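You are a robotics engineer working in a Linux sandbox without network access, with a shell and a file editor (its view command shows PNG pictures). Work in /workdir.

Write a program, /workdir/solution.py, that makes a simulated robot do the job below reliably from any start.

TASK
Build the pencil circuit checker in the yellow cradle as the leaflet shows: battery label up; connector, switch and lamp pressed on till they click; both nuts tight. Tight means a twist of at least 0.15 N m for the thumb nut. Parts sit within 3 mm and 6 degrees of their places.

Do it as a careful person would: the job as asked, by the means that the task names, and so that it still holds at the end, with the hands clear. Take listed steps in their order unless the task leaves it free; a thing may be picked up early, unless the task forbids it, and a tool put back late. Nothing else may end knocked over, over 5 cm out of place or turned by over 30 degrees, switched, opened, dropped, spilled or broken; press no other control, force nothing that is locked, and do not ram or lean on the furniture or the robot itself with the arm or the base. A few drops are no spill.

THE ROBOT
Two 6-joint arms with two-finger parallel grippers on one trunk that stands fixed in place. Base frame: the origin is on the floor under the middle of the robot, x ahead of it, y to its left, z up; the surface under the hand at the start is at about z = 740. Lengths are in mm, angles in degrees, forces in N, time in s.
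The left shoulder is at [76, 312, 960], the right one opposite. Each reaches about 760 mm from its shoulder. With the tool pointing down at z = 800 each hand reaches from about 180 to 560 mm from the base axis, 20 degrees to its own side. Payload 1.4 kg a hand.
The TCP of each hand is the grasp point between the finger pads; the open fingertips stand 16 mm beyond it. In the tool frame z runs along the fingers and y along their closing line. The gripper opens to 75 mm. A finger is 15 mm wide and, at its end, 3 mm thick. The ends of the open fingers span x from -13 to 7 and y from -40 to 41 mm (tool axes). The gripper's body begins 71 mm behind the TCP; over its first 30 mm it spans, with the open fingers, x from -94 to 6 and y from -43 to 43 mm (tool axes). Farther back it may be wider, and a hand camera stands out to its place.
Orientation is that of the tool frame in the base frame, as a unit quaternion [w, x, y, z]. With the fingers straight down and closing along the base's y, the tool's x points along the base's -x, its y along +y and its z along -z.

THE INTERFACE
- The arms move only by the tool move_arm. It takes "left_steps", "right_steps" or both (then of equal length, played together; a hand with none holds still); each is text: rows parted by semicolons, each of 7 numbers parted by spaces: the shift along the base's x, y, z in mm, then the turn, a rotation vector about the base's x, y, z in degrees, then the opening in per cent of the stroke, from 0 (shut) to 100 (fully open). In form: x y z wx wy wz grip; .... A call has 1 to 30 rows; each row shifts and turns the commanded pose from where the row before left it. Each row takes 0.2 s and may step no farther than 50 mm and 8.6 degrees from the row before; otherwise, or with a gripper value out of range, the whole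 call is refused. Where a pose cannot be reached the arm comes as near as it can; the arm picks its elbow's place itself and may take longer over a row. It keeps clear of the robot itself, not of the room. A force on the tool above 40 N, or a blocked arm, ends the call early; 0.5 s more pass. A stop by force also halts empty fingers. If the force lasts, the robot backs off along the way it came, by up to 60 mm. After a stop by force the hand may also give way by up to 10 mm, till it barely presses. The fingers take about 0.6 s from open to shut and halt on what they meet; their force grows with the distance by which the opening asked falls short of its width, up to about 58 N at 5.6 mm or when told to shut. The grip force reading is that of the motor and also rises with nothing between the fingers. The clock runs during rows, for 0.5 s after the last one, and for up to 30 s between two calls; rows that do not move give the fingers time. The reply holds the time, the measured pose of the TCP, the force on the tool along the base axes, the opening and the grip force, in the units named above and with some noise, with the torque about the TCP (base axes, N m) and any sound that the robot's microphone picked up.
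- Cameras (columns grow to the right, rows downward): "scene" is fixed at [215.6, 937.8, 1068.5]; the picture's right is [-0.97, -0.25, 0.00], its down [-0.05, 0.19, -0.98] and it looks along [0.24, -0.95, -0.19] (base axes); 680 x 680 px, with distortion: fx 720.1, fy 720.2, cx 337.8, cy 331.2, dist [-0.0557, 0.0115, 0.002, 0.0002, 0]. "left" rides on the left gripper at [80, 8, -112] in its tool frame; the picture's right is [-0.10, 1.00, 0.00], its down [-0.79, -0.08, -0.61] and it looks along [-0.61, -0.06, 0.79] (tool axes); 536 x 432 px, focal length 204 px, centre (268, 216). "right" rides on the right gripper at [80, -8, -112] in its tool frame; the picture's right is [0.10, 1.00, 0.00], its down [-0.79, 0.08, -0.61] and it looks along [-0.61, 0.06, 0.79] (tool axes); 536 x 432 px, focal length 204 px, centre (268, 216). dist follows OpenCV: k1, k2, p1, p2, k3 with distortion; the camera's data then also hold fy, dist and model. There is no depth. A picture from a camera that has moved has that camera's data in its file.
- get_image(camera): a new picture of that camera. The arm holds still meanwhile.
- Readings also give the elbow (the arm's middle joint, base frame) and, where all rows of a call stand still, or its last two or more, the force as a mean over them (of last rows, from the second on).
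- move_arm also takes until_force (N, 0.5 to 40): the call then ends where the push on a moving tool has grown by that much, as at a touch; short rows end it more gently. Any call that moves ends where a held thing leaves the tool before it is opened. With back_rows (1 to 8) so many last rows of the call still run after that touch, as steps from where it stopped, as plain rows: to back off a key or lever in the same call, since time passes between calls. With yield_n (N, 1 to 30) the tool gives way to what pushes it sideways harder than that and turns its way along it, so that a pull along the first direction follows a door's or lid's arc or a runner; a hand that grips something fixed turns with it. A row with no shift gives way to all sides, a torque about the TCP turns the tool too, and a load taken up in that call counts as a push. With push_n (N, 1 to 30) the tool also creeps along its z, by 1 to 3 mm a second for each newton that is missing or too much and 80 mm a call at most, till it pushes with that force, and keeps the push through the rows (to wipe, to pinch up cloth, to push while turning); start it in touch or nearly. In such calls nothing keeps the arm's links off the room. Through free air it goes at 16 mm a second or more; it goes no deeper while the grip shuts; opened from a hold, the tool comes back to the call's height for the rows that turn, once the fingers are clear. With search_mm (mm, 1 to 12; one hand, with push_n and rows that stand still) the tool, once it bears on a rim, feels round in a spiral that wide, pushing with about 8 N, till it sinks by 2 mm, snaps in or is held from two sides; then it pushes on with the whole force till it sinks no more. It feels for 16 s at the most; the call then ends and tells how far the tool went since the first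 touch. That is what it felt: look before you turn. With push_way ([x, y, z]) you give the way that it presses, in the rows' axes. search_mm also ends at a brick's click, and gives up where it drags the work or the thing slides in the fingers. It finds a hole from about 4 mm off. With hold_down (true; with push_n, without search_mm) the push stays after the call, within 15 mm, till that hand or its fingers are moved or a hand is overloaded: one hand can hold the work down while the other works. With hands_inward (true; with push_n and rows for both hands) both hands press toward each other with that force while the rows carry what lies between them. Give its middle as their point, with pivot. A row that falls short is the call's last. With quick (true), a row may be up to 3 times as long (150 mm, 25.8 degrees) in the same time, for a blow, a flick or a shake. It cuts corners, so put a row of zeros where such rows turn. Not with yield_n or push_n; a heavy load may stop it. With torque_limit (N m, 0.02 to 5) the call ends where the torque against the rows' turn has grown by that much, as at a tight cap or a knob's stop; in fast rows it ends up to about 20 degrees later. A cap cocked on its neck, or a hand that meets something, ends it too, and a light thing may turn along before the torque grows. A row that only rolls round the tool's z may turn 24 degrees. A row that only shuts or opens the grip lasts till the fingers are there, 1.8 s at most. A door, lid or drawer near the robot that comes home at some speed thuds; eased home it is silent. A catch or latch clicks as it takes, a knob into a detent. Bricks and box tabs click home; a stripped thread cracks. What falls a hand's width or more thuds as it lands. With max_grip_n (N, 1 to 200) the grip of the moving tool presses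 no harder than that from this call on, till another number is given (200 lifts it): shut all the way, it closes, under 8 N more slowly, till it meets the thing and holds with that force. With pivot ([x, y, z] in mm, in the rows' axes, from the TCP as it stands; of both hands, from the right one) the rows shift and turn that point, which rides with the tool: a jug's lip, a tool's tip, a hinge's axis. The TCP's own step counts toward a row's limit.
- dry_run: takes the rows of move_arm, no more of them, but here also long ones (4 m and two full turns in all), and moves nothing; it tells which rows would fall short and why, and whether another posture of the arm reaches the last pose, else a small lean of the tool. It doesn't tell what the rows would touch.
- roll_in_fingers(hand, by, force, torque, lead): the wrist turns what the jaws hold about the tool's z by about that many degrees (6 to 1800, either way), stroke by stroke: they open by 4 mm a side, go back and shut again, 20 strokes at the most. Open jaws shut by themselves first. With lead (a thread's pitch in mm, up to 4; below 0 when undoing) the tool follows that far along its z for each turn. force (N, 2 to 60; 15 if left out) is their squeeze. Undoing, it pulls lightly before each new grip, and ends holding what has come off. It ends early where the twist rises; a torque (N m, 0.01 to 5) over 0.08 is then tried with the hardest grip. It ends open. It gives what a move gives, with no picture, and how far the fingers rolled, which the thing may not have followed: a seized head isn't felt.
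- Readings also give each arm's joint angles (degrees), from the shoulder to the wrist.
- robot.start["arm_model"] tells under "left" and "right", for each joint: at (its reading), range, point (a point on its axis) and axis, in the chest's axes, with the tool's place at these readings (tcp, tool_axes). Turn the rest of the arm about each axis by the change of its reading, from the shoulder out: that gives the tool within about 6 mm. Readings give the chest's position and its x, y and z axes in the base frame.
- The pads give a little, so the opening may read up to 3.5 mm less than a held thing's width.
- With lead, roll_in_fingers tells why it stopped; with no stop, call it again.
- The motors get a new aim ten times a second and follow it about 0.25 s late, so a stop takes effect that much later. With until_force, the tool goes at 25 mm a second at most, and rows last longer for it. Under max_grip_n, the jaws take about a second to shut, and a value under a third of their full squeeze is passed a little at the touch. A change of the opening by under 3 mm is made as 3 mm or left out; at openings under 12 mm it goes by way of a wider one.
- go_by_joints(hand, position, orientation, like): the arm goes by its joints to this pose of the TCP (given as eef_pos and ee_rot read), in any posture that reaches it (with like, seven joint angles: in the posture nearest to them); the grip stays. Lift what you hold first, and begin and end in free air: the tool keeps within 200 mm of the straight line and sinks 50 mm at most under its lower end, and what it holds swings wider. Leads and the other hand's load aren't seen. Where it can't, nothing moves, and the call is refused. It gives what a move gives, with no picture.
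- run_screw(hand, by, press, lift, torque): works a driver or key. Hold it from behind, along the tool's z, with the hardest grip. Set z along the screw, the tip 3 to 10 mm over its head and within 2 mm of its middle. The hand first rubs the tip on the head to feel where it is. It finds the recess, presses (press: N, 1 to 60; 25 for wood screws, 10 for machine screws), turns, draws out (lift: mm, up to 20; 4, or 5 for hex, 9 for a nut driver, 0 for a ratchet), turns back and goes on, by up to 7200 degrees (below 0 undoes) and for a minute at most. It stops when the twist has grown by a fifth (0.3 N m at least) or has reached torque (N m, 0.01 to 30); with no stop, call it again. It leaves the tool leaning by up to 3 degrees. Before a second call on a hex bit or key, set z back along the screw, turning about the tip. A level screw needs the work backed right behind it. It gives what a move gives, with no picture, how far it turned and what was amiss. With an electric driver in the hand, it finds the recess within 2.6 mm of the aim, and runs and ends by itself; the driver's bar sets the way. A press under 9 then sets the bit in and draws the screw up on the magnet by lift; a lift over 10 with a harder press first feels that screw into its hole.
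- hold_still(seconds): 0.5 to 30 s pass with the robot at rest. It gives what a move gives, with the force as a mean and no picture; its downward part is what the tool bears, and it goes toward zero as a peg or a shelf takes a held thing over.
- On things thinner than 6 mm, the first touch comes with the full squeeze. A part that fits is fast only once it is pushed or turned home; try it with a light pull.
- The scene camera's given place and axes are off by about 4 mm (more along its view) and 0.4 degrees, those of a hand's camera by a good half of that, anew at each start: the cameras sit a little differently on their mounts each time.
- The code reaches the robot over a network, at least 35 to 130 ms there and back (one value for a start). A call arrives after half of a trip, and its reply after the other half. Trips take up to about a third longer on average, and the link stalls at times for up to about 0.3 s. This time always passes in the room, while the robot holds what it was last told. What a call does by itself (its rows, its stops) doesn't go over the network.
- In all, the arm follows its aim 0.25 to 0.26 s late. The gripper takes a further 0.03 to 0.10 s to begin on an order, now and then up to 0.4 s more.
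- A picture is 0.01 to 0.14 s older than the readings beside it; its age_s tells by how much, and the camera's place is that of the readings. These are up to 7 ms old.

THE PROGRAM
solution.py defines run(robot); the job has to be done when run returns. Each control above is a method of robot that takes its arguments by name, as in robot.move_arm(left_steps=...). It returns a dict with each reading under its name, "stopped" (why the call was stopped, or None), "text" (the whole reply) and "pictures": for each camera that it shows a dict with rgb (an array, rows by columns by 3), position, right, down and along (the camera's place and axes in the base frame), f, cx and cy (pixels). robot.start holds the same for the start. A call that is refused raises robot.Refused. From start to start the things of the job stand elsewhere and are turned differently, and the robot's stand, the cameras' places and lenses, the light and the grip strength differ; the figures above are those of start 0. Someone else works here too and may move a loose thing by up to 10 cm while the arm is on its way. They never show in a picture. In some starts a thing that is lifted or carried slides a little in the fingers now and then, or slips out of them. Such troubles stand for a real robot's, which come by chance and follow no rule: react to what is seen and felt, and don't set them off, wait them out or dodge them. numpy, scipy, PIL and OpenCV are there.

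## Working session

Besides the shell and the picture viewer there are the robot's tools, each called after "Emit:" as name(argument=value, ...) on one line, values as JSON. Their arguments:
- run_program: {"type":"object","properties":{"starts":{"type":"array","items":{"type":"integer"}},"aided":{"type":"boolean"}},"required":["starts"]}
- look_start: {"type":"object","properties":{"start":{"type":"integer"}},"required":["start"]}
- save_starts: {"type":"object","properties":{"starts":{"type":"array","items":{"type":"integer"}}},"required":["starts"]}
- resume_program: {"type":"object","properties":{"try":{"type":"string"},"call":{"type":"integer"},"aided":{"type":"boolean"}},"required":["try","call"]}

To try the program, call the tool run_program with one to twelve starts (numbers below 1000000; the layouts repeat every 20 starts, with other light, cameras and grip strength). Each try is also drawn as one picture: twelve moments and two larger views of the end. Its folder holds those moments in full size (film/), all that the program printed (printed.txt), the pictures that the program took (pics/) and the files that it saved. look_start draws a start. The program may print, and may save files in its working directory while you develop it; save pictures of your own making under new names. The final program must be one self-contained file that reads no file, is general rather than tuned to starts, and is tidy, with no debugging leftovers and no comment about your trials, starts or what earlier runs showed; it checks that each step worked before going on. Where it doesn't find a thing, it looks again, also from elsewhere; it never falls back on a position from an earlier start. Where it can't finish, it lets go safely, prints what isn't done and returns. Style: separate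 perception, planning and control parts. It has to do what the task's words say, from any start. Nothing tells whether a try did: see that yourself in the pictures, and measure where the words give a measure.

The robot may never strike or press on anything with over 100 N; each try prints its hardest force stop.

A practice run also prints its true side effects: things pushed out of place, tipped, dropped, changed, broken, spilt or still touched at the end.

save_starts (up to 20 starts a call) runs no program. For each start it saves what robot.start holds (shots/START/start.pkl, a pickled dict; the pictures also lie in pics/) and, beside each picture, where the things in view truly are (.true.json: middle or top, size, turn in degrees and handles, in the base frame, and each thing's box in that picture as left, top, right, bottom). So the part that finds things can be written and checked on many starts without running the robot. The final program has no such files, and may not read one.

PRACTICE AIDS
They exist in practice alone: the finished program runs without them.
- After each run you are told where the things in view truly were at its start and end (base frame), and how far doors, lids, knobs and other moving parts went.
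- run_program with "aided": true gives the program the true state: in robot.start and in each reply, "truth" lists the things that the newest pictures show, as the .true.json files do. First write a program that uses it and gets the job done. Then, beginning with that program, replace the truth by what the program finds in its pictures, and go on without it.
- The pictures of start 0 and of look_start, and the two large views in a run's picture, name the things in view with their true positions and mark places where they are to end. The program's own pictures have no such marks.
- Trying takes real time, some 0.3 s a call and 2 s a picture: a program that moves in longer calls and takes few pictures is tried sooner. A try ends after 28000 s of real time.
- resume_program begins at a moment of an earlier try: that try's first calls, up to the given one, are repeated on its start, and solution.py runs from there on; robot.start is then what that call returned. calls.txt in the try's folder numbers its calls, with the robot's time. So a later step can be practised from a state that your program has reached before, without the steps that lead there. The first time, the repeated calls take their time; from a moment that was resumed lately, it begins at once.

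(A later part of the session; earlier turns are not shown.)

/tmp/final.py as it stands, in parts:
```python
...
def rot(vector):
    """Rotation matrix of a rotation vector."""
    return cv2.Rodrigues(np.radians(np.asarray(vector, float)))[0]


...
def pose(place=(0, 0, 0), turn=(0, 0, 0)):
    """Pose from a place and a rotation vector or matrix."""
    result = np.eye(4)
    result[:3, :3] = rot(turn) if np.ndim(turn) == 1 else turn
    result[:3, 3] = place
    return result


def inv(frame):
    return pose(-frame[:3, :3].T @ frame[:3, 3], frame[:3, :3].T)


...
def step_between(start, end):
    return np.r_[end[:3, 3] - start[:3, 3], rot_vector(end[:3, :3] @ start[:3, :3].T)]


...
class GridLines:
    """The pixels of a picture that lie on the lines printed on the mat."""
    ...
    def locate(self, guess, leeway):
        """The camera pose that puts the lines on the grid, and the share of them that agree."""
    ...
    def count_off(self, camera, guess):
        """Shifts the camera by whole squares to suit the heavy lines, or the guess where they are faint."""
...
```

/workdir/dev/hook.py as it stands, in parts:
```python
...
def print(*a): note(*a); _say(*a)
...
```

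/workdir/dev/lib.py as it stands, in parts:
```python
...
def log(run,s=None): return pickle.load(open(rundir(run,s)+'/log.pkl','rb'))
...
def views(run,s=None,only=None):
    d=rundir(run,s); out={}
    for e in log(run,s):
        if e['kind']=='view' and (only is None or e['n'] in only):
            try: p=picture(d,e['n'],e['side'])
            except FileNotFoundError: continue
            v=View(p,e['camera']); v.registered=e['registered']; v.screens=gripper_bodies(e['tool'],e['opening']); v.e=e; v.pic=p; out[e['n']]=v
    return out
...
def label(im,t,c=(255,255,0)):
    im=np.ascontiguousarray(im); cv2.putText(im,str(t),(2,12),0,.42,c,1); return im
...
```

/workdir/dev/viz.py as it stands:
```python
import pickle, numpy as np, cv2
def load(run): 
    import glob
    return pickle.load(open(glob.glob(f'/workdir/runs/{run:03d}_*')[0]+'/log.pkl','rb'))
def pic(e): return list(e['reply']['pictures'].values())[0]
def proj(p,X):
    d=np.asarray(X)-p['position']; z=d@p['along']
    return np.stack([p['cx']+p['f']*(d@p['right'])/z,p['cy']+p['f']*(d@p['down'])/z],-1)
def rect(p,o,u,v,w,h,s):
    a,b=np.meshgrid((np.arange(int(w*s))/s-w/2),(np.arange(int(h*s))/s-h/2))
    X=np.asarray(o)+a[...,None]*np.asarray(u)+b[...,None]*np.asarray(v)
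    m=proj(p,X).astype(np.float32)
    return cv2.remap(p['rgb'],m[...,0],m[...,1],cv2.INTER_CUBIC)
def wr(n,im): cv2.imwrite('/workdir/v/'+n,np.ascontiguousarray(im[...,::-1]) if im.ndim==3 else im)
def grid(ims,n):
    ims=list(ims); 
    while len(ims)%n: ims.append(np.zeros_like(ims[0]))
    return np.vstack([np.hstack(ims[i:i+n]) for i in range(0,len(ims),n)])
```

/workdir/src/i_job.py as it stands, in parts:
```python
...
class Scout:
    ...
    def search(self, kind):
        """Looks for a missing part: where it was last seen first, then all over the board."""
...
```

```bash
cd /workdir; cat src/h_hand.py; cat dev/hook.py
```

```text
# ======================================================================================
# Control: one hand
# ======================================================================================

TRAVEL_LEVEL = 58.0
JOINT_STIFFNESS = np.radians([150, 350, 300, 20, 14, 10]) * 1000     # N mm per degree
JOINT_SLACK = np.array([0.7, 0, 0, 0, 1.0, 1.0])                     # play and friction that no weight takes up
ROW_GRAIN = np.repeat([0.1, 0.01], 3)                                # the robot rounds its rows to this
STILL = np.zeros(6)


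class Trouble(Exception):
    """A step did not go as it should."""


class Slip(Trouble):
    """A thing has left the fingers."""


class Snag(Trouble):
    """A thing that is lowered has come to rest short of its place."""


class Hand:
    """Moves one arm in terms of the true pose of its tool, which it keeps track of.

    tool: the true pose.  reading: the pose that the motors tell, in the base frame.
    aim: the reading that the arm would settle at if nothing held it back.
    held: the thing in the fingers, in the tool's frame.
    clicked: whether a click has been heard since this was last cleared.
    failures: poses at which something has gone wrong.
    """

    def __init__(self, robot, side):
        self.robot, self.side = robot, side
        self.kinematics = Kinematics(robot.start, side)
        self.calibration = Calibration(self.kinematics, pose((0, 0, TABLE_LEVEL - TABLE_IN_BASE)))
        self.mount = nominal_mount(side)
        self.angles = np.zeros(6)
        self.held, self.touching, self.parked, self.clicked = None, False, False, False
        self.partner, self.failures = None, []
        self._read(robot.start)
        self.aim, self.asked_opening = self.reading, self.opening

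    def _listen(self, reply):
        self.clicked |= any(sound in str(reply.get("heard")) for sound in ("snap", "click"))

    def _read(self, reply):
        self.reply = reply
        self.opening = reply[self.side + "_gripper_width"]
        self.grip_force = reply[self.side + "_grip_force"]
        self.torque = np.array(reply[self.side + "_ft_torque"])
        self._listen(reply)
        turn = Rotation.from_quat(np.roll(reply[self.side + "_ee_rot"], -1)).as_matrix()
        self.reading = pose(reply[self.side + "_eef_pos"], turn)
        angles = self.kinematics.solve(self.reading)
        self.calibration.stir(angles - self.angles)
        self.angles, self.tool = angles, self.calibration.true_pose(angles)

    @property
    def shoulder(self):
        return apply(self.calibration.base, self.kinematics.points[0])

    @property
    def gripping(self):
        return self.opening > self.asked_opening + 2.5

    @property
    def load(self):
        """The pose of the held thing, or else of the tool itself."""
        return self.tool @ self.held.frame if self.held else self.tool

    def spans(self, width):
        """Whether the opening is that of a firm grip on something so wide."""
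        return -3.8 < self.opening - width < 1.5

    def spare(self, tools):
        return self.calibration.spare(tools)

    def placing(self, frame):
        """The tool's pose that gives the held thing, or else the tool itself, that pose."""
        return frame @ inv(self.held.frame) if self.held else frame

    def photograph(self):
        reply = self.robot.get_image(camera=self.side)
        self._listen(reply)
        return reply["pictures"][self.side]

    def look(self):
        """A view from the hand's camera, which also tells where the tool truly is."""
        view = View(self.photograph())
        view.camera = self.tool @ self.mount
        register(view)
        if view.registered:
            self.tool = view.camera @ inv(self.mount)
            if not self.touching:
                self.calibration.learn(self.angles, self.tool)
        view.screens = gripper_bodies(self.tool, self.opening)
        return view

    def send(self, steps, openings=None, touching=False, heed=1.0, **options):
        """Runs rows of steps in the base frame and tells whether a torque limit ended them.

        heed: the share of what a free arm ends off its aim that is taken to last, not to be chance.
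        """
        steps = np.diff(np.round(np.cumsum([STILL, *steps], axis=0) / ROW_GRAIN), axis=0) * ROW_GRAIN
        openings = np.clip(np.broadcast_to(self.asked_opening if openings is None else openings, len(steps)),
                           0, FULL_OPENING)
        rows = [" ".join(f"{value:.2f}" for value in (*step, 100 * opening / FULL_OPENING))
                for step, opening in zip(steps, openings)]
        for first in range(0, len(rows), 30):
            try:
                self._read(self.robot.move_arm(**{self.side + "_steps": "; ".join(rows[first:first + 30])}, **options))
            except self.robot.Refused as refusal:
                self.aim = self.reading
                raise Trouble(f"a move was refused: {refusal}") from refusal
            stopped = self.reply["stopped"] or next((key for key in self.reply if "out of reach" in key), None)
            if stopped:
                break
        aim = self.reading if stopped else functools.reduce(moved, steps, self.aim)
        self.aim = aim if touching else moved(aim, heed * step_between(aim, self.reading))
        self.asked_opening, self.touching = openings[-1], touching
        if stopped and not any(word in stopped for word in ("torque", "twist")):
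            raise (Slip if "left the tool" in stopped else Trouble)(stopped)
        return bool(stopped)

    def steps_through(self, postures, pace, turn=8.4):
        """The rows that lead through sets of joint angles."""
        postures = list(postures)
        if self.kinematics.spare(postures[-1]) < -5:
            raise Trouble("the arm does not reach")
        readings = [self.aim] + [self.kinematics.chain(angles)[0] for angles in postures]
        steps = []
        for before, after in zip(readings, readings[1:]):
            step = step_between(before, after)
            count = int(max(norm(step[:3]) / pace, norm(step[3:]) / turn)) + 1
            steps += [step / count] * count
        return steps

    def move(self, *tools, pace=8.0, turn=8.4, **options):
        """Goes through poses near by.  The robot also stops where a thing that was let go stays behind."""
        try:
            return self.send(self.steps_through(map(self.calibration.solve, tools), pace, turn) + [STILL], **options)
        except Slip:
            if self.held or self.gripping:
                raise
            return self.move(tools[-1], pace=pace, turn=turn, **options)

    def approach(self, target, heed=1.0):
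        """Comes down to a pose near by with a dying sway, which leaves the joints in the middle of their slack."""
        angles = self.calibration.solve(target)
        above = self.calibration.solve(raised(target, 8)) - angles
        heights, sways = (1, 1, 1, 1, 0.8, 0.6, 0.4, 0.2, 0, 0), (1, -0.75, 0.6, -0.48, 0.38, -0.3, 0.22, -0.1, 0, 0)
        self.send(self.steps_through(angles + np.outer(heights, above) + np.outer(sways, JOINT_SLACK), 20), heed=heed)

    def tap(self, target):
        """Dips below a pose and back, just far enough to overcome the friction in the joints."""
        depth = (norm((target[:3, 3] - self.shoulder)[:2]) / 280) ** 2
        self.move(raised(target, -depth), raised(target, -depth), target, touching=True)

    def travel(self, target, opening=None):
        """Sends the other hand out of the way and goes to a pose."""
        self.partner.park()
        self.parked = False
        self._fly(target, opening)

    def park(self):
        if not self.parked:
            self._fly(self.calibration.base @ pointing_down((260, 430 if self.side == "left" else -430, 960)), None)
            self.parked = True

    def _fly(self, target, opening):
        """Goes up, across and down to a pose, and sets the opening once it is up."""
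        swing = self.calibration.solve(target) - self.angles
        way = target[:3, 3] - self.tool[:3, 3]
        bodies = [self.held.body] if self.held else gripper_bodies(pose(), FULL_OPENING)
        outline = np.vstack([GRIPPER_CORNERS, corners_of(bodies)])
        count = int(max(norm(way) / 30, np.abs(swing).max() / 5.5)) + 2
        path = []
        for share in (1 - np.cos(np.linspace(0, np.pi, count))) / 2:
            turn = self.calibration.true_pose(self.angles + share * swing)[:3, :3]
            waypoint = pose(self.tool[:3, 3] + share * way, turn)
            path.append(raised(waypoint, max(0.0, TRAVEL_LEVEL - apply(waypoint, outline)[:, 2].min())))
        rise = path[0][2, 3] - self.tool[2, 3]
        ascent = [raised(self.tool, height) for height in (2, 6, 14, 26, 40) if height < rise] + path[:int(rise > 10)]
        descent = path[-1:] * int(path[-1][2, 3] > target[2, 3] + 5) + [target, target]
        steps = self.steps_through(map(self.calibration.solve, ascent + path + descent), pace=48.0)
        openings = np.full(len(steps), self.asked_opening if opening is None else opening)
        openings[:len(ascent)] = self.asked_opening
        self.send(steps, openings)

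    def set_opening(self, opening, pace=FULL_OPENING, **options):
        count = max(1, int(abs(opening - self.asked_opening) / pace))
        openings = np.r_[np.linspace(self.asked_opening, opening, count + 1)[1:], opening]
        self.send([STILL] * (count + 1), openings, self.touching, **options)

    def release(self, opening):
        """Opens the fingers: farther if they still squeeze something, less far if they wedge between things."""
        self.held, gripped = None, self.opening
        for wider in (opening, opening + 4, opening + 8):
            with contextlib.suppress(Slip):
                self.set_opening(wider)
                if self.opening < wider - 2.5:
                    self.set_opening(max(self.opening - 3, (gripped + self.opening) / 2))
                if self.grip_force < 3 or self.opening < wider - 1:
                    return

    def lean(self, target, force):
        """Winds up the soft joints so that the tool, held at a pose, pushes with a force."""
        angles = self.calibration.solve(target)
        reading, points, axes = self.kinematics.chain(angles)
        tips = apply(reading, (0, 0, FINGER_TIP - 3))
        windup = np.cross(axes, tips - points) @ force / JOINT_STIFFNESS
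        self.send(self.steps_through([angles + windup], 5.0) + [STILL] * 2, touching=True)



# ---------------- dev hooks
import pickle as _pk, time as _time, traceback as _tb
np.set_printoptions(suppress=True,linewidth=200,precision=2)
_say=print; _trace=open('trace.txt','w')
def note(*a): _say(*a,file=_trace,flush=True)
def print(*a): note(*a); _say(*a)
LOG=[]; _STD=('eef_pos','ee_rot','ft_force','ft_torque','gripper_width','grip_force','joint angles','elbow','mean force')
class _Robot:
    def __init__(s,r): s.r=r; s.start=r.start; s.Refused=r.Refused; s.n=0; s.t0=_time.time(); s.truth=r.start.get('truth')
    def __getattr__(s,name):
        def call(**kw):
            rep=getattr(s.r,name)(**kw); s.n+=1
            if 'truth' in rep: s.truth=rep['truth']
            if name=='get_image' and (rep.get('heard') or 'snap' in rep['text']): note('  #%d PICTURE heard'%s.n,rep.get('heard'))
            if name!='get_image':
                if rep['t']>globals().get('TMAX',2100): raise RuntimeError('dev time guard')
                side='left' if 'left_steps' in kw or kw.get('hand')=='left' else 'right'
                rows=np.array([[float(x) for x in r.split()] for r in kw[side+'_steps'].split(';')]) if name=='move_arm' else np.zeros((1,7))
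                extra={k:v for k,v in rep.items() if not k.endswith(_STD) and k not in ('text','t','pictures','truth','chest position','chest axes') and 'joints allow' not in k and v is not None}
                note('  #%d t=%.0f/%.0f'%(s.n,rep['t'],_time.time()-s.t0),side[0],name if name!='move_arm' else len(rows),rows[:,:6].sum(0).round(1),'g%.0f'%(rows[-1,6]*.75),{k:v for k,v in kw.items() if 'steps' not in k} or '','F',rep.get(side+'_mean force',rep[side+'_ft_force']),'T',rep[side+'_ft_torque'],'w',rep[side+'_gripper_width'],rep[side+'_grip_force'],extra or '')
                LOG.append(dict(kind='move',n=s.n,side=side,kw=kw,reply={k:v for k,v in rep.items() if k!='pictures'}))
            return rep
        return call
_look=Hand.look
def _logged_look(self):
    before=self.tool; v=_look(self)
    LOG.append(dict(kind='view',n=self.robot.n,side=self.side,camera=v.camera,registered=v.registered,tool=self.tool,opening=self.opening,truth=self.robot.truth,angles=self.angles,held=self.held and (self.held.kind.name,self.held.frame)))
    e=step_between(before,self.tool)
    note('  #%d look'%self.robot.n,self.tool[:3,3].round(1),'off',e.round(1),'' if v.registered else 'NOT REGISTERED')
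    return v
Hand.look=_logged_look
_run=run
def run(robot):
    try: _run(_Robot(robot))
    finally: _pk.dump(LOG,open('log.pkl','wb'))
```

```bash
cd /workdir; cat src/d_mat.py; cat src/f_arm.py; cat dev/lib.py
```

```text
def classify(rgb):
    """The colour class of each pixel."""
    smooth = cv2.GaussianBlur(rgb, (0, 0), 0.7)
    hue, saturation, value = cv2.split(cv2.cvtColor(smooth, cv2.COLOR_RGB2HSV))
    vivid = saturation * value > 14
    glint = (hue > 44) & (hue < 70) & (saturation > 0.3) & (value > 170)
    rules = [(BLUE, vivid & (hue > 195) & (hue < 260) & (saturation > 0.33)),
             (GREEN, vivid & (hue > 130) & (hue < 195) & (saturation > 0.22) & (value > 45)),
             (RED, vivid & ((hue < 16) | (hue > 335)) & (saturation > 0.36)),
             (YELLOW, vivid & (hue < 130) & (saturation > 0.58) | glint),
             (WOOD, vivid & (hue < 100) & (saturation > 0.25)),
             (BLACK, value < 70),
             (GREY, value < 118)]
    return np.select([rule for _, rule in rules], [colour for colour, _ in rules], WHITE).astype(np.uint8)


# ======================================================================================
# Perception: where the camera is over the mat, and where the fingers are before it
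# ======================================================================================


class GridLines:
    """The pixels of a picture that lie on the lines printed on the mat."""

    def __init__(self, view):
        self.view = view
        green = cv2.morphologyEx(np.uint8(view.colours == GREEN), cv2.MORPH_CLOSE, np.ones((3, 3)))
        self.mat = cv2.erode(green, np.ones((7, 7)), borderType=cv2.BORDER_CONSTANT, borderValue=0) > 0
        self.shade = np.log(view.rgb @ np.float32([0.4, 0.45, 0.15]) + 8)
        smooth = cv2.GaussianBlur(self.shade, (0, 0), 0.8)
        gy, gx = np.gradient(smooth)
        xx, yy, xy = (cv2.Sobel(smooth, -1, *order) / 4 for order in ((2, 0), (0, 2), (1, 1)))
        spread = np.hypot((xx - yy) / 2, xy)
        bend = (xx + yy) / 2 - spread
        angle = 0.5 * np.arctan2(-2 * xy, yy - xx)
        crest = -(gx * np.cos(angle) + gy * np.sin(angle)) / np.minimum(bend, -1e-6)
        on_line = self.mat & (np.abs(crest) < 0.6) & (bend < -0.02) & (spread > -0.3 * bend)
        across = np.c_[np.cos(angle[on_line]), np.sin(angle[on_line])]
        self.strengths = np.minimum(-bend[on_line], 0.1) ** 2
        self.rays = view.local_rays(np.argwhere(on_line)[:, ::-1] + crest[on_line, None] * across)
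        self.planes = np.cross(self.rays, np.c_[-across[:, 1], across[:, 0], np.zeros(len(across))])

    def locate(self, guess, leeway):
        """The camera pose that puts the lines on the grid, and the share of them that agree."""
        planes, rays = self.planes @ guess[:3, :3].T, self.rays @ guess[:3, :3].T
        axis = (np.abs(planes[:, 1]) > np.abs(planes[:, 0])).astype(int)
        ground = rays[:, :2] / np.maximum(-rays[:, 2:], 0.05)
        out = np.linalg.norm(ground, axis=1)
        apart = np.linalg.norm(ground - np.median(ground[out <= np.quantile(out, 0.6)], 0), axis=1)
        seed = np.argsort(apart)[:2500:3]
        camera = self._search(guess, leeway, self.rays[seed], axis[seed])
        return self._refine(camera, axis, apart / apart[seed].max())

    @staticmethod
    def _search(guess, leeway, rays, axis):
        """Tries tilts, headings and heights for the one at which the lines are most periodic."""
        heights = guess[2, 3] * (1 + 0.02 * np.arange(-3 - 3 * leeway, 4 + 3 * leeway))
        yaws = np.radians(np.arange(-3 - 3 * leeway, 4 + 3 * leeway))
        ways = np.c_[np.cos(yaws), -np.sin(yaws)], np.c_[np.sin(yaws), np.cos(yaws)]
        best, camera = -1.0, None
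        for tilt in itertools.product(2.5 * np.arange(-leeway, leeway + 1), repeat=2):
            turn = rot((*tilt, 0)) @ guess[:3, :3]
            turned_rays = rays @ turn.T
            ground = turned_rays[:, :2] / -turned_rays[:, 2:] * (2 * np.pi / GRID_PITCH)
            phases = [np.float32(heights[:, None, None] * (ways[k] @ ground[axis == k].T)) for k in (0, 1)]
            waves = np.dstack([np.cos(phase).sum(-1) + 1j * np.sin(phase).sum(-1) for phase in phases])
            score = np.abs(waves).sum(-1)
            i, j = np.unravel_index(score.argmax(), score.shape)
            if score[i, j] > best:
                place = -np.angle(waves[i, j]) * GRID_PITCH / (2 * np.pi)
                place = guess[:2, 3] + wrap(place - guess[:2, 3], GRID_PITCH)
                best, camera = score[i, j], pose((*place, heights[i]), rot((0, 0, np.degrees(yaws[j]))) @ turn)
        return camera

    def _refine(self, camera, axis, apart):
        """Least squares over a region that grows from the middle outward."""
        each = np.arange(len(axis)), axis
        for radius, scale in ((1, 3), (1, 1.5), (1.4, 1.5), (2, 1), (3, 0.8), (5, 0.6), (9, 0.5), (9, 0.4), (9, 0.4)):
            rays = self.rays @ camera[:3, :3].T
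            depth = camera[2, 3] / np.maximum(-rays[:, 2], 1e-3)
            gradient = np.eye(3)[axis]
            gradient[:, 2] = rays[each] * depth / camera[2, 3]
            pixel = np.abs(depth) * np.linalg.norm((gradient @ camera[:3, :3])[:, :2], axis=1) / self.view.focal
            miss = wrap(camera[axis, 3] + rays[each] * depth, GRID_PITCH) / pixel
            slopes = np.c_[gradient, np.radians(np.cross(rays * depth[:, None], gradient))] / pixel[:, None]
            weight = (apart <= radius) * (pixel < 2.5) / (1 + (miss / scale) ** 2) ** 2
            normal = slopes.T @ (slopes * weight[:, None]) + 1e-3 * np.eye(6)
            camera = moved(camera, -np.linalg.solve(normal, slopes.T @ (weight * miss)))
        return camera, self.strengths[weight > 0.3].sum() / (self.strengths[weight > 0].sum() + 0.01)

    def count_off(self, camera, guess):
        """Shifts the camera by whole squares to suit the heavy lines, or the guess where they are faint."""
        share = np.float32(self.mat)
        mean = cv2.GaussianBlur(self.shade * share, (0, 0), 4) / np.maximum(cv2.GaussianBlur(share, (0, 0), 4), 1e-3)
        contrast = (self.shade - mean)[self.mat]
        rays = self.view.local_rays(np.argwhere(self.mat)[:, ::-1]) @ camera[:3, :3].T
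        depth = camera[2, 3] / np.maximum(-rays[:, 2], 1e-3)
        camera = camera.copy()
        for axis in (0, 1):
            lines = (camera[axis, 3] + rays[:, axis] * depth - HEAVY_LINE_AT[axis]) / GRID_PITCH
            on_line = (depth < 350) & (np.abs(wrap(lines, 1.0)) < 0.08)
            number = np.round(lines[on_line]).astype(int) % 5
            brightness = np.bincount(number, contrast[on_line], 5) / (np.bincount(number, minlength=5) + 20)
            misses = wrap(camera[axis, 3] - GRID_PITCH * np.arange(5) - guess[axis, 3], 5 * GRID_PITCH)
            merit = brightness / np.abs(brightness).max(initial=1e-6) - 0.03 * np.minimum(np.abs(misses), 12)
            camera[axis, 3] = guess[axis, 3] + misses[merit.argmax()]
        return camera


def register(view):
    """Replaces the view's guessed camera pose by the one that the mat shows, if it can."""
    lines = GridLines(view)
    if len(lines.rays) < 500:
        return
    for leeway in (0, 1, 3):
        camera, agreement = lines.locate(view.camera, leeway)
        if agreement > 0.5:
            view.camera, view.registered = lines.count_off(camera, view.camera), True
            return


def sight_cradle(view, level):
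    """The middle of the largest yellow patch on the mat and its size in pixels."""
    yellow = cv2.morphologyEx(np.uint8(view.colours == YELLOW), cv2.MORPH_CLOSE, np.ones((3, 3)))
    _, labels, stats, _ = cv2.connectedComponentsWithStats(yellow)
    for label in 1 + np.argsort(-stats[1:, cv2.CC_STAT_AREA])[:8]:
        patch = labels == label
        around = cv2.dilate(np.uint8(patch), np.ones((15, 15))) > patch
        places = view.on_plane(np.argwhere(patch)[:, ::-1], level + CRADLE_MIDDLE[2])
        if np.mean(view.colours[around] == GREEN) > 0.2 and 15 < norm(places.std(0)) < 90:
            return np.median(places, 0), patch.sum()
    return None, 0


def nominal_mount(side):
    """The pose of a hand's camera in its tool frame, as drawn."""
    sign = 1 if side == "left" else -1
    return pose((79.5, 7.8 * sign, -112.3), rot((0, 0, 90 + 5.58 * sign)) @ rot((-37.72, 0, 0)))


def measure_mount(shots, mount):
    """Corrects the camera's place on the hand by the fingers' outline in (picture, opening) shots."""
    outlines = []
    for picture, opening in shots:
        view = View(picture, mount)
        for solids, frame in gripper_bodies(pose(), opening)[:2]:
            points, normals = visible_edges(view, solids[:4], frame, [], creases=False)
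            trusted = (points[:, 0] > 0) | (points[:, 2] > -29)
            outlines.append((view, apply(frame, points[trusted]), normals[trusted]))
    across = np.arange(-7, 7.1, 0.7)
    shifts = np.array(list(itertools.product(across, across, range(-6, 7, 3)))) @ mount[:3, :3].T
    score = np.zeros(len(shifts))
    for view, points, normals in outlines:
        shade = cv2.GaussianBlur(np.log(view.rgb.mean(2) + 20), (0, 0), 1)
        slope = np.dstack([cv2.Sobel(shade, -1, 1, 0), cv2.Sobel(shade, -1, 0, 1)])
        pixels = np.round(view.project(points + shifts[:, None])).astype(int)
        score += np.sqrt(np.abs((slope[pixels[..., 1], pixels[..., 0]] * normals).sum(-1))).sum(1)
    shift = shifts[score.argmax()]
    for reach in (3, 2, 1.5, 1.5):
        normal, pull = 0.1 * np.eye(3), np.zeros(3)
        for view, points, normals in outlines:
            slopes, misses, weights = edge_misses(view, points + shift, normals, reach)
            normal += slopes.T @ (slopes * weights[:, None])
            pull += slopes.T @ (weights * misses)
        shift = shift + np.linalg.solve(normal, pull)
    return shifted(mount, -shift)


# ======================================================================================
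# Planning: the arm's kinematics, calibrated as it goes
# ======================================================================================


class Kinematics:
    """The arm as its motors tell it, in the base frame."""

    def __init__(self, start, side):
        model = {key: np.array(value, float) for key, value in start["arm_model"][side].items()}
        moving = np.linalg.norm(model["axis"], axis=1) > 0.5
        self.limits = model["range"][moving]
        self.points, self.axes = model["point"][moving] + start["chest position"], unit(model["axis"][moving])
        self.home = pose(model["tcp"] + start["chest position"], model["tool_axes"].T)
        self.home, self.points, self.axes = self.chain(-model["at"][moving])
        self.axes, self.home[:3, :3] = self.axes.round(), self.home[:3, :3].round()
        self.points[:, 1] = self.points[0, 1]
        self.points[4:] = self.points[5, 0], self.points[0, 1], self.points[4, 2]
        self.wrist = apply(inv(self.home), self.points[5])
        upper, fore = np.diff(self.points[1:4], axis=0)
        self.stretched = np.degrees(np.arctan2(upper[0], upper[2]) - np.arctan2(fore[0], fore[2]))

    def chain(self, angles):
        """The tool's pose, with a point on each joint's axis and the axes."""
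        frame, points, axes = np.eye(4), [], []
        for point, axis, angle in zip(self.points, self.axes, angles):
            points.append(apply(frame, point))
            axes.append(frame[:3, :3] @ axis)
            turn = rot(axis * angle)
            frame = frame @ pose(point - turn @ point, turn)
        return frame @ self.home, np.array(points), np.array(axes)

    def solve(self, tool):
        """The joint angles for one tool pose or an array of them."""
        wrist = tool[..., :3, :3] @ self.wrist + tool[..., :3, 3] - self.points[0]
        heading = np.arctan2(wrist[..., 1], wrist[..., 0])
        x, y, up = np.moveaxis(tool[..., :3, :3] @ self.home[:3, :3].T, (-2, -1), (0, 1))
        ahead, across = np.cos(heading) * x + np.sin(heading) * y, np.cos(heading) * y - np.sin(heading) * x
        sense = self.axes[4, 0]
        pitch, roll = np.arctan2(sense * ahead[1], sense * up[1]), np.arctan2(sense * across[0], -sense * across[2])
        foot, upper, fore, short = (complex(link[2], link[0]) for link in np.diff(self.points[:5], axis=0))
        span = wrist[..., 2] + 1j * np.hypot(wrist[..., 0], wrist[..., 1]) - foot - short * np.exp(1j * pitch)
        bend = np.arccos(np.clip((abs(span) ** 2 - abs(upper) ** 2 - abs(fore) ** 2) / (2 * abs(upper * fore)), -1, 1))
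        elbow = bend + np.radians(self.stretched)
        shoulder = np.angle(span / (upper + fore * np.exp(1j * elbow)))
        return wrap(np.degrees(np.stack([heading * self.axes[0, 2], shoulder, elbow, pitch - shoulder - elbow,
                                         np.arccos(np.clip(across[1], -1, 1)), roll], axis=-1)))

    def spare(self, angles):
        """The degrees left before a joint's limit or the arm's full stretch."""
        to_limits = np.minimum(angles - self.limits[:, 0], self.limits[:, 1] - angles).min(-1)
        return np.minimum(to_limits, (angles[..., 2] - self.stretched - 20) / 2)


class Calibration:
    """A Kalman filter for how the tool's true pose on the mat follows from the joint readings."""

    BASE, TOOL, OFFSET, SAG, PLAY = (slice(6 * i, 6 * i + 6) for i in range(5))
    SPREAD = np.r_[40, 40, 6, 1, 1, 1.5, 1, 1, 1, 0.5, 0.5, 0.5, [2.5] * 6, [0.8] * 6, [0.18] * 6]
    BOARD_SLIDE = np.array([10, 10, 0, 0, 0, 1.5])

    def __init__(self, kinematics, base):
        self.kinematics, self.origin = kinematics, base
        self.state, self.variance = np.zeros(30), np.diag(self.SPREAD ** 2)

    @property
    def base(self):
        return self.origin @ pose(*np.split(self.state[self.BASE], 2))

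    @property
    def stand(self):
        """The base frame without its tilt and height, which partly make up for other errors."""
        x, y, _ = apply(self.base, (0, 0, TABLE_IN_BASE))
        return pose((x, y, TABLE_LEVEL - TABLE_IN_BASE), (0, 0, yaw_of(self.base)))

    @property
    def tip(self):
        return pose(*np.split(self.state[self.TOOL], 2))

    def _load(self, angles):
        """The moment of the arm's weight about each joint, on a scale of about one."""
        _, points, axes = self.kinematics.chain(angles)
        masses = np.triu(np.tile([0, 0, 1.0, 0.6, 0, 1.0], (6, 1)), 1)
        levers = masses @ points - masses.sum(1)[:, None] * points
        return (levers[:, 0] * axes[:, 1] - levers[:, 1] * axes[:, 0]) / 500

    def _errors(self, angles):
        return self.state[self.OFFSET] + self.state[self.PLAY] + self.state[self.SAG] * self._load(angles)

    def true_pose(self, angles):
        return self.base @ self.kinematics.chain(angles + self._errors(angles))[0] @ self.tip

    def solve(self, tool):
        """The joint readings at which the tool truly has that pose."""
        angles = self.kinematics.solve(inv(self.base) @ tool @ inv(self.tip))
        return angles - self._errors(angles - self._errors(angles))

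    def spare(self, tools):
        angles = self.kinematics.solve(inv(self.base) @ tools @ inv(self.tip))
        return np.minimum(self.kinematics.spare(angles), self.kinematics.spare(angles - self.state[self.OFFSET]))

    def stir(self, travel):
        """Forgets the play of the joints as far as they have turned."""
        keep = np.ones(30)
        keep[self.PLAY] = np.exp(-0.05 - np.abs(travel) / 2)
        self.state *= keep
        self.variance = self.variance * np.outer(keep, keep) + np.diag((1 - keep ** 2) * self.SPREAD ** 2)

    def learn(self, angles, seen):
        """Takes in a sighting of the tool; one that is far off means that the board has slid."""
        base, tool = self.base, self.true_pose(angles)
        _, points, axes = self.kinematics.chain(angles + self._errors(angles))

        def turning(about, through):
            return np.c_[np.radians(np.cross(about, tool[:3, 3] - through)), about].T

        def freed(frame):
            return np.c_[np.r_[frame[:3, :3], np.zeros((3, 3))], turning(frame[:3, :3].T, frame[:3, 3])]

        joints = turning(axes @ base[:3, :3].T, apply(base, points))
        slopes = np.c_[freed(base), freed(tool), joints, joints * self._load(angles), joints]
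        noise, miss = np.diag(np.repeat([0.15, 0.08], 3) ** 2), step_between(tool, seen)
        if norm(miss[:2]) > 5 + 3 * np.sqrt(np.trace(slopes[:2] @ self.variance @ slopes[:2].T)):
            self.variance[self.BASE, self.BASE] += np.diag(self.BOARD_SLIDE ** 2)
        gain = self.variance @ slopes.T @ np.linalg.inv(slopes @ self.variance @ slopes.T + noise)
        self.state += gain @ miss
        kept = np.eye(30) - gain @ slopes
        self.variance = kept @ self.variance @ kept.T + gain @ noise @ gain.T


import glob,pickle,json,time,sys
sys.path.insert(0,'/workdir/dev')
for _f in sorted(glob.glob('/workdir/src/*.py')): exec(compile(open(_f).read(),_f,'exec'))
from viz import wr,grid
np.set_printoptions(suppress=True,linewidth=200,precision=2)
def start(s): return pickle.load(open(f'/workdir/shots/{s}/start.pkl','rb'))
def truth(s):
    th={}
    for c in ('scene','left','right'):
        for t in json.load(open(f'/workdir/shots/{s}/pics/000_{c}.true.json'))['things']: th[(t['name'],tuple(t['centre']))]=t
    return list(th.values())
def overlay(v,bodies,size=500,pad=8,flip=True,screens=(),dots=True):
    pts=np.vstack([v.project(apply(fr,visible_edges(v,sol,fr,list(screens))[0])) for sol,fr in bodies])
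    allp=np.vstack([v.project(apply(fr,s.corners)) for sol,fr in bodies for s in sol])
    c=(allp.min(0)+allp.max(0))/2; w=(allp.max(0)-allp.min(0)).max()+2*pad; s=size/w
    M=np.array([[s,0,size/2-s*c[0]],[0,s,size/2-s*c[1]]])
    im=np.clip(cv2.warpAffine(v.rgb,M,(size,size),flags=cv2.INTER_CUBIC),0,255).astype(np.uint8)
    if dots:
        for p in pts*s+M[:,2]: cv2.circle(im,(int(round(p[0])),int(round(p[1]))),1,(255,0,255),-1)
    return np.ascontiguousarray(im[::-1,::-1] if flip else im)
PAL=np.uint8([(30,120,80),(0,0,0),(255,255,255),(255,0,0),(0,0,255),(255,220,0),(200,150,110),(150,150,150)])
def rundir(run,s=None): return sorted(glob.glob(f'/workdir/runs/{run:03d}_*'+('' if s is None else f'start{s}')))[0]
def log(run,s=None): return pickle.load(open(rundir(run,s)+'/log.pkl','rb'))
def picture(d,n,side):
    if n:
        calls=[int(l.split()[0]) for l in open(d+'/calls.txt') if 'get_image' in l]
        files=sorted(int(f.split('/')[-1].split('_')[0]) for f in glob.glob(d+'/pics/*.png'))
        n=files[calls.index(n)-len(calls)]
    p=json.load(open(f'{d}/pics/{n:03d}_{side}.json')); p['rgb']=cv2.imread(f'{d}/pics/{n:03d}_{side}.png')[...,::-1].copy(); return p
def views(run,s=None,only=None):
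    d=rundir(run,s); out={}
    for e in log(run,s):
        if e['kind']=='view' and (only is None or e['n'] in only):
            try: p=picture(d,e['n'],e['side'])
            except FileNotFoundError: continue
            v=View(p,e['camera']); v.registered=e['registered']; v.screens=gripper_bodies(e['tool'],e['opening']); v.e=e; v.pic=p; out[e['n']]=v
    return out
def board_of(s): return np.array([t for t in truth(s%20) if 'board' in t['name']][0]['centre'])*[1,1,0]+[0,0,752]
def crop(v,c,r=22,size=160,img=None,interp=cv2.INTER_CUBIC):
    p=v.project(np.array(c,float)); w=2*r*v.focal/((c-v.eye)@v.camera[:3,2]); s=size/w
    M=np.array([[s,0,size/2-s*p[0]],[0,s,size/2-s*p[1]]])
    return np.ascontiguousarray(np.clip(cv2.warpAffine(v.rgb if img is None else img,M,(size,size),flags=interp),0,255).astype(np.uint8)[::-1,::-1])
def label(im,t,c=(255,255,0)):
    im=np.ascontiguousarray(im); cv2.putText(im,str(t),(2,12),0,.42,c,1); return im
KINDS={'kit battery':(BATTERY,90,-1.4),'battery connector':(CONNECTOR,90,.7),'probe pencil':(PENCIL,0,0),'clamp bar':(BAR,0,0),'thumb nut':(NUT,0,0),'plug-in switch':(SWITCH,0,0),'plug-in lamp':(LAMP,0,0)}
def true_things(tr,b):
    out=[]
    for t in tr:
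        if t['name'] in KINDS:
            k,dy,dx=KINDS[t['name']]
            if abs(t['tilt']-(90 if k in (BATTERY,CONNECTOR,PENCIL) else 0))>10: continue
            R=rot((0,0,t['yaw']+dy)); c=t['centre']-b+R[:,0]*dx
            out.append((k,k.resting(c,R,t['foot_top_z'][0]-752)))
    return out
SETS=[(7,3),(8,20),(8,29),(8,33),(8,35),(8,48)]
```

```bash
cd /workdir; export OMP_NUM_THREADS=1; cat > dev/t20.py <<'E'
exec(open('/workdir/dev/lib.py').read())
vs=views(27,287,[409,412,414,416,418,424])
ims=[label(np.uint8(np.clip(v.rgb,0,255))[::-1,::-1],n) for n,v in vs.items()]
wr('a.png',grid(ims,3))
v=vs[412]
off=np.array([10.6,-24.2,-35.3,-4.3,7.1,-0.2])
tool=v.e['tool']; mount=inv(tool)@v.camera
guess=pose(tool[:3,3]-off[:3], rot(-off[3:])@tool[:3,:3])@mount
print(guess[:3,3],v.camera[:3,3])
L=GridLines(v); print(len(L.rays))
for lee in (0,1,3):
    c,a=L.locate(guess,lee); c2=L.count_off(c,guess); print(lee,a,step_between(guess,c),step_between(guess,c2))
E
python3 dev/t20.py
```

```text
[  29.68 -109.09  168.65] [  51.49 -126.23  142.87]
10734
0 0.094507694 [-24.67  -1.14 -14.69   0.19  -6.88  -1.72] [  5.33   8.86 -14.69   0.19  -6.88  -1.72]
1 0.8011647 [ 11.82   2.86 -25.78  -4.3    7.1   -0.2 ] [ 21.82 -17.14 -25.78  -4.3    7.1   -0.2 ]
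3 0.80109954 [  1.82   2.86 -25.78  -4.3    7.1   -0.2 ] [ 21.82 -17.14 -25.78  -4.3    7.1   -0.2 ]
```

View /workdir/v/a.png

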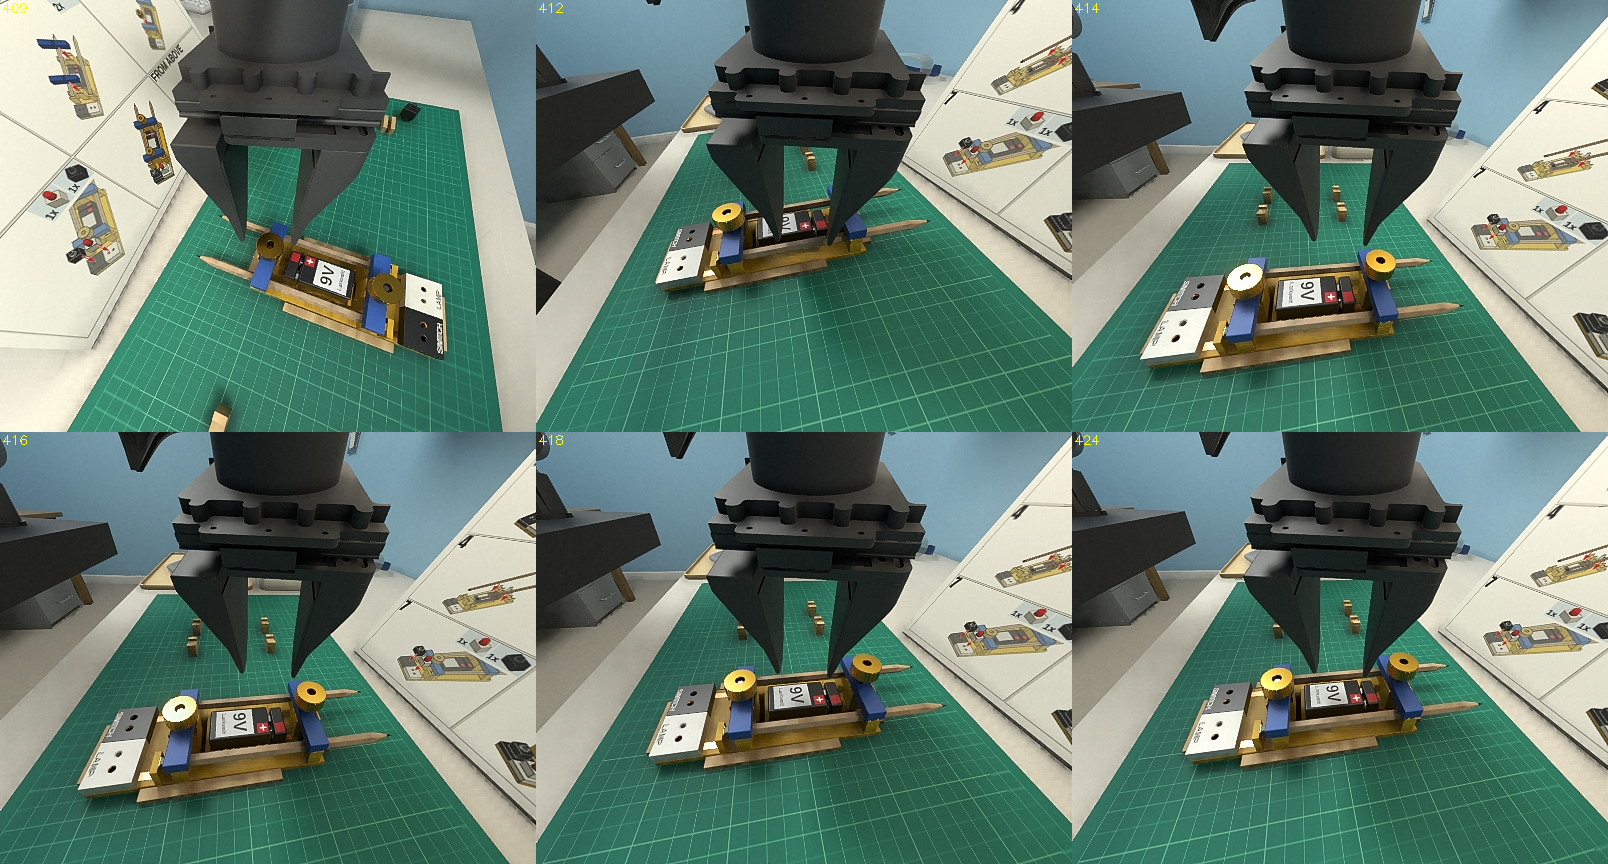

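```bash
cd /workdir; export OMP_NUM_THREADS=1; cat > dev/t20.py <<'E'
exec(open('/workdir/dev/lib.py').read())
for e in log(27,287):
    if 400<=e['n']<=420:
        if e['kind']=='move':
            r=e['reply']; print(e['n'],'J',r['right_joint angles'],r['right_eef_pos'],r['right_elbow'])
            if e['n'] in(410,411): print(r['text']); print(e['kw'])
        else: print(e['n'],'mine',e['angles'],e['tool'][:3,3])
E
python3 dev/t20.py; grep -n "look" runs/027_start287/trace.txt | awk '{print}' | sed -n 1,400p | python3 -c "
import sys,re
for l in sys.stdin:
    m=re.search(r'off \[(.*)\]',l); v=[float(x) for x in m.group(1).split()]
    if sum(x*x for x in v[:3])>25: print(l.strip())
"
```

```text
400 mine [21.86 59.77 53.99 71.49 80.17 99.67] [50.1  -1.12 67.32]
401 J [21.6, 59.9, 0.0, 54.1, 71.3, 80.1, 99.7] [482.3, -55.7, 817.4] [291.0, -207.9, 1091.8]
402 mine [21.64 59.98 54.   71.35 80.08 99.6 ] [50.18 -1.47 65.31]
403 J [21.5, 60.1, 0.0, 54.6, 70.5, 79.9, 99.6] [482.7, -56.4, 813.3] [291.9, -209.0, 1091.1]
404 mine [21.5  60.18 54.62 70.5  79.93 99.61] [50.68 -2.4  61.31]
405 J [21.4, 60.8, 0.0, 54.1, 70.7, 79.7, 99.4] [483.2, -56.6, 810.9] [293.0, -209.0, 1089.2]
406 mine [21.38 60.85 53.96 70.78 79.7  99.45] [51.11 -2.72 58.99]
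407 J [21.4, 60.6, 0.0, 54.8, 70.0, 79.6, 99.4] [483.2, -56.3, 809.5] [293.2, -209.0, 1090.0]
408 J [21.3, 60.0, 0.0, 50.0, 75.5, 79.6, 99.4] [485.0, -56.0, 834.9] [291.9, -208.7, 1092.1]
409 mine [21.35 60.1  49.9  75.5  79.64 99.43] [52.44 -2.79 81.44]
410 J [28.8, 59.8, 0.0, 46.9, 68.6, 78.2, -37.9] [481.6, -59.4, 835.4] [277.1, -180.0, 1093.0]
t: 608.9
left_eef_pos: [251.7, 419.6, 966.3]
left_ee_rot: [-0.004, -0.012, 1.0, -0.02]
left_ft_force: [0.8, 0.3, 0.0]
left_ft_torque: [0.03, -0.05, -0.02]
left_gripper_width: 25.7
left_grip_force: 0.0
left_joint angles: [-28.3, -0.2, 0.0, 108.0, 73.6, 88.1, -26.9]
left_elbow: [76.8, 308.9, 1224.0]
right_eef_pos: [481.6, -59.4, 835.4]
right_ee_rot: [0.048, -0.55, 0.828, 0.099]
right_ft_force: [-3.0, -1.4, -0.5]
right_ft_torque: [-0.01, -0.01, 0.02]
right_gripper_width: 33.5
right_grip_force: 0.2
right_joint angles: [28.8, 59.8, 0.0, 46.9, 68.6, 78.2, -37.9]
right_elbow: [277.1, -180.0, 1093.0]
right joints allow a turn about the tool's z of: [160.0, -80.0]
chest position: [-0.1, -0.2, 960.1]
chest axes: [[1.0, 0.0, 0.0], [0.0, 1.0, 0.0], [0.0, 0.0, 1.0]]
{'right_steps': '-0.10 -0.00 -0.00 0.00 0.00 -0.00 44.00; 0.00 0.00 0.00 0.10 -0.10 0.53 44.00; 0.00 0.00 0.10 0.30 -0.30 1.60 44.00; -0.10 0.10 0.10 0.50 -0.49 2.63 44.00; 0.00 0.10 0.20 0.66 -0.68 3.64 44.00; -0.10 0.10 0.30 0.83 -0.88 4.58 44.00; -0.10 0.10 0.30 0.96 -1.06 5.46 44.00; -0.20 0.10 0.30 1.07 -1.23 6.27 44.00; -0.20 0.10 0.30 1.15 -1.40 6.98 44.00; -0.20 0.00 0.30 1.19 -1.55 7.58 44.00; -0.30 0.00 0.20 1.23 -1.68 8.09 44.00; -0.30 -0.10 0.40 0.61 -0.90 4.24 44.00; -0.30 -0.20 0.30 0.61 -0.89 4.23 44.00; -1.10 -0.50 0.10 0.60 -0.95 4.37 44.00; -1.20 -0.50 0.00 0.60 -0.94 4.36 44.00; -0.80 -0.40 0.00 0.58 -0.98 4.43 44.00; -0.80 -0.40 0.00 0.57 -0.97 4.43 44.00; -0.40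 -0.30 0.00 0.55 -1.00 4.42 44.00; -0.40 -0.30 0.00 0.55 -1.00 4.43 44.00; 0.10 0.00 0.00 0.51 -1.00 4.37 44.00; 0.10 -0.10 -0.10 0.51 -1.00 4.36 44.00; 0.50 0.10 -0.10 0.47 -0.99 4.23 44.00; 0.50 0.10 -0.20 0.47 -0.99 4.24 44.00; 0.70 0.10 -0.70 0.86 -1.93 8.09 44.00; -0.50 -0.50 -1.30 0.76 -1.84 7.58 44.00; -0.50 -0.50 -1.40 0.66 -1.72 6.98 44.00; -0.40 -0.50 -0.80 0.58 -1.57 6.26 44.00; -0.30 -0.40 -0.70 0.48 -1.38 5.46 44.00; -0.20 -0.30 -0.50 0.39 -1.17 4.58 44.00; -0.20 -0.30 -0.50 0.30 -0.94 3.63 44.00'}
411 J [29.1, 58.2, 0.0, 50.7, 66.8, 78.2, -42.3] [477.9, -61.1, 831.7] [273.1, -180.9, 1098.9]
t: 610.5
left_eef_pos: [251.7, 419.6, 966.3]
left_ee_rot: [-0.004, -0.012, 1.0, -0.02]
left_ft_force: [0.2, -0.7, 0.1]
left_mean force: [-0.02, -0.07, 0.09]
left_ft_torque: [0.03, 0.0, 0.01]
left_gripper_width: 25.7
left_grip_force: 0.0
left_joint angles: [-28.3, -0.2, 0.0, 108.0, 73.6, 88.1, -26.9]
left_elbow: [76.8, 308.9, 1224.0]
right_eef_pos: [477.9, -61.1, 831.7]
right_ee_rot: [0.049, -0.584, 0.804, 0.098]
right_ft_force: [-1.8, -1.1, -0.7]
right_mean force: [-2.4, -1.56, -0.27]
right_ft_torque: [0.03, -0.03, 0.0]
right_gripper_width: 33.5
right_grip_force: 0.1
right_joint angles: [29.1, 58.2, 0.0, 50.7, 66.8, 78.2, -42.3]
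right_elbow: [273.1, -180.9, 1098.9]
right joints allow a turn about the tool's z of: [160.0, -70.0]
chest position: [-0.1, -0.2, 960.1]
chest axes: [[1.0, 0.0, 0.0], [0.0, 1.0, 0.0], [0.0, 0.0, 1.0]]
{'right_steps': '-0.10 -0.10 -0.40 0.21 -0.69 2.63 44.00; -0.10 -0.10 -0.20 0.13 -0.41 1.59 44.00; 0.00 -0.10 0.00 0.05 -0.14 0.53 44.00; 0.00 0.00 0.00 0.00 0.00 0.00 44.00; 0.00 0.00 0.00 0.00 0.00 0.00 44.00'}
412 mine [ 29.17  58.24  50.71  66.75  78.17 -42.37] [ 61.44 -28.8   44.92]
413 J [32.3, 49.2, 0.0, 65.2, 54.5, 77.9, -40.0] [462.6, -36.7, 841.3] [246.0, -182.1, 1132.1]
414 mine [ 32.31  49.3   65.07  54.64  77.82 -39.99] [71.06 10.67 76.2 ]
415 J [32.4, 47.6, 0.0, 70.9, 53.6, 78.7, -39.4] [444.2, -50.0, 828.7] [241.0, -185.1, 1138.0]
416 mine [ 32.42  47.67  70.85  53.63  78.69 -39.43] [67.47  8.7  78.57]
417 J [32.4, 46.8, 0.0, 75.9, 52.2, 78.8, -39.5] [427.8, -60.5, 814.3] [239.0, -186.0, 1140.9]
418 mine [ 32.48  46.89  75.75  52.27  78.87 -39.43] [51.65 -2.25 63.12]
419 J [32.4, 46.8, 0.0, 76.4, 52.1, 78.8, -39.5] [425.9, -61.8, 812.1] [239.0, -186.0, 1140.9]
420 J [32.5, 46.8, 0.0, 76.4, 52.0, 78.8, -39.5] [425.9, -61.7, 812.1] [239.0, -186.0, 1140.9]
754:  #412 look [ 61.4 -28.8  44.9] off [ 10.6 -24.2 -35.3  -4.3   7.1  -0.2]
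756:  #414 look [71.1 10.7 76.2] off [  1.8  -0.5 -14.5  -1.5   2.4  -0.2]
759:  #416 look [67.5  8.7 78.6] off [14.3 10.4  8.3  0.8 -1.3  0. ]
```

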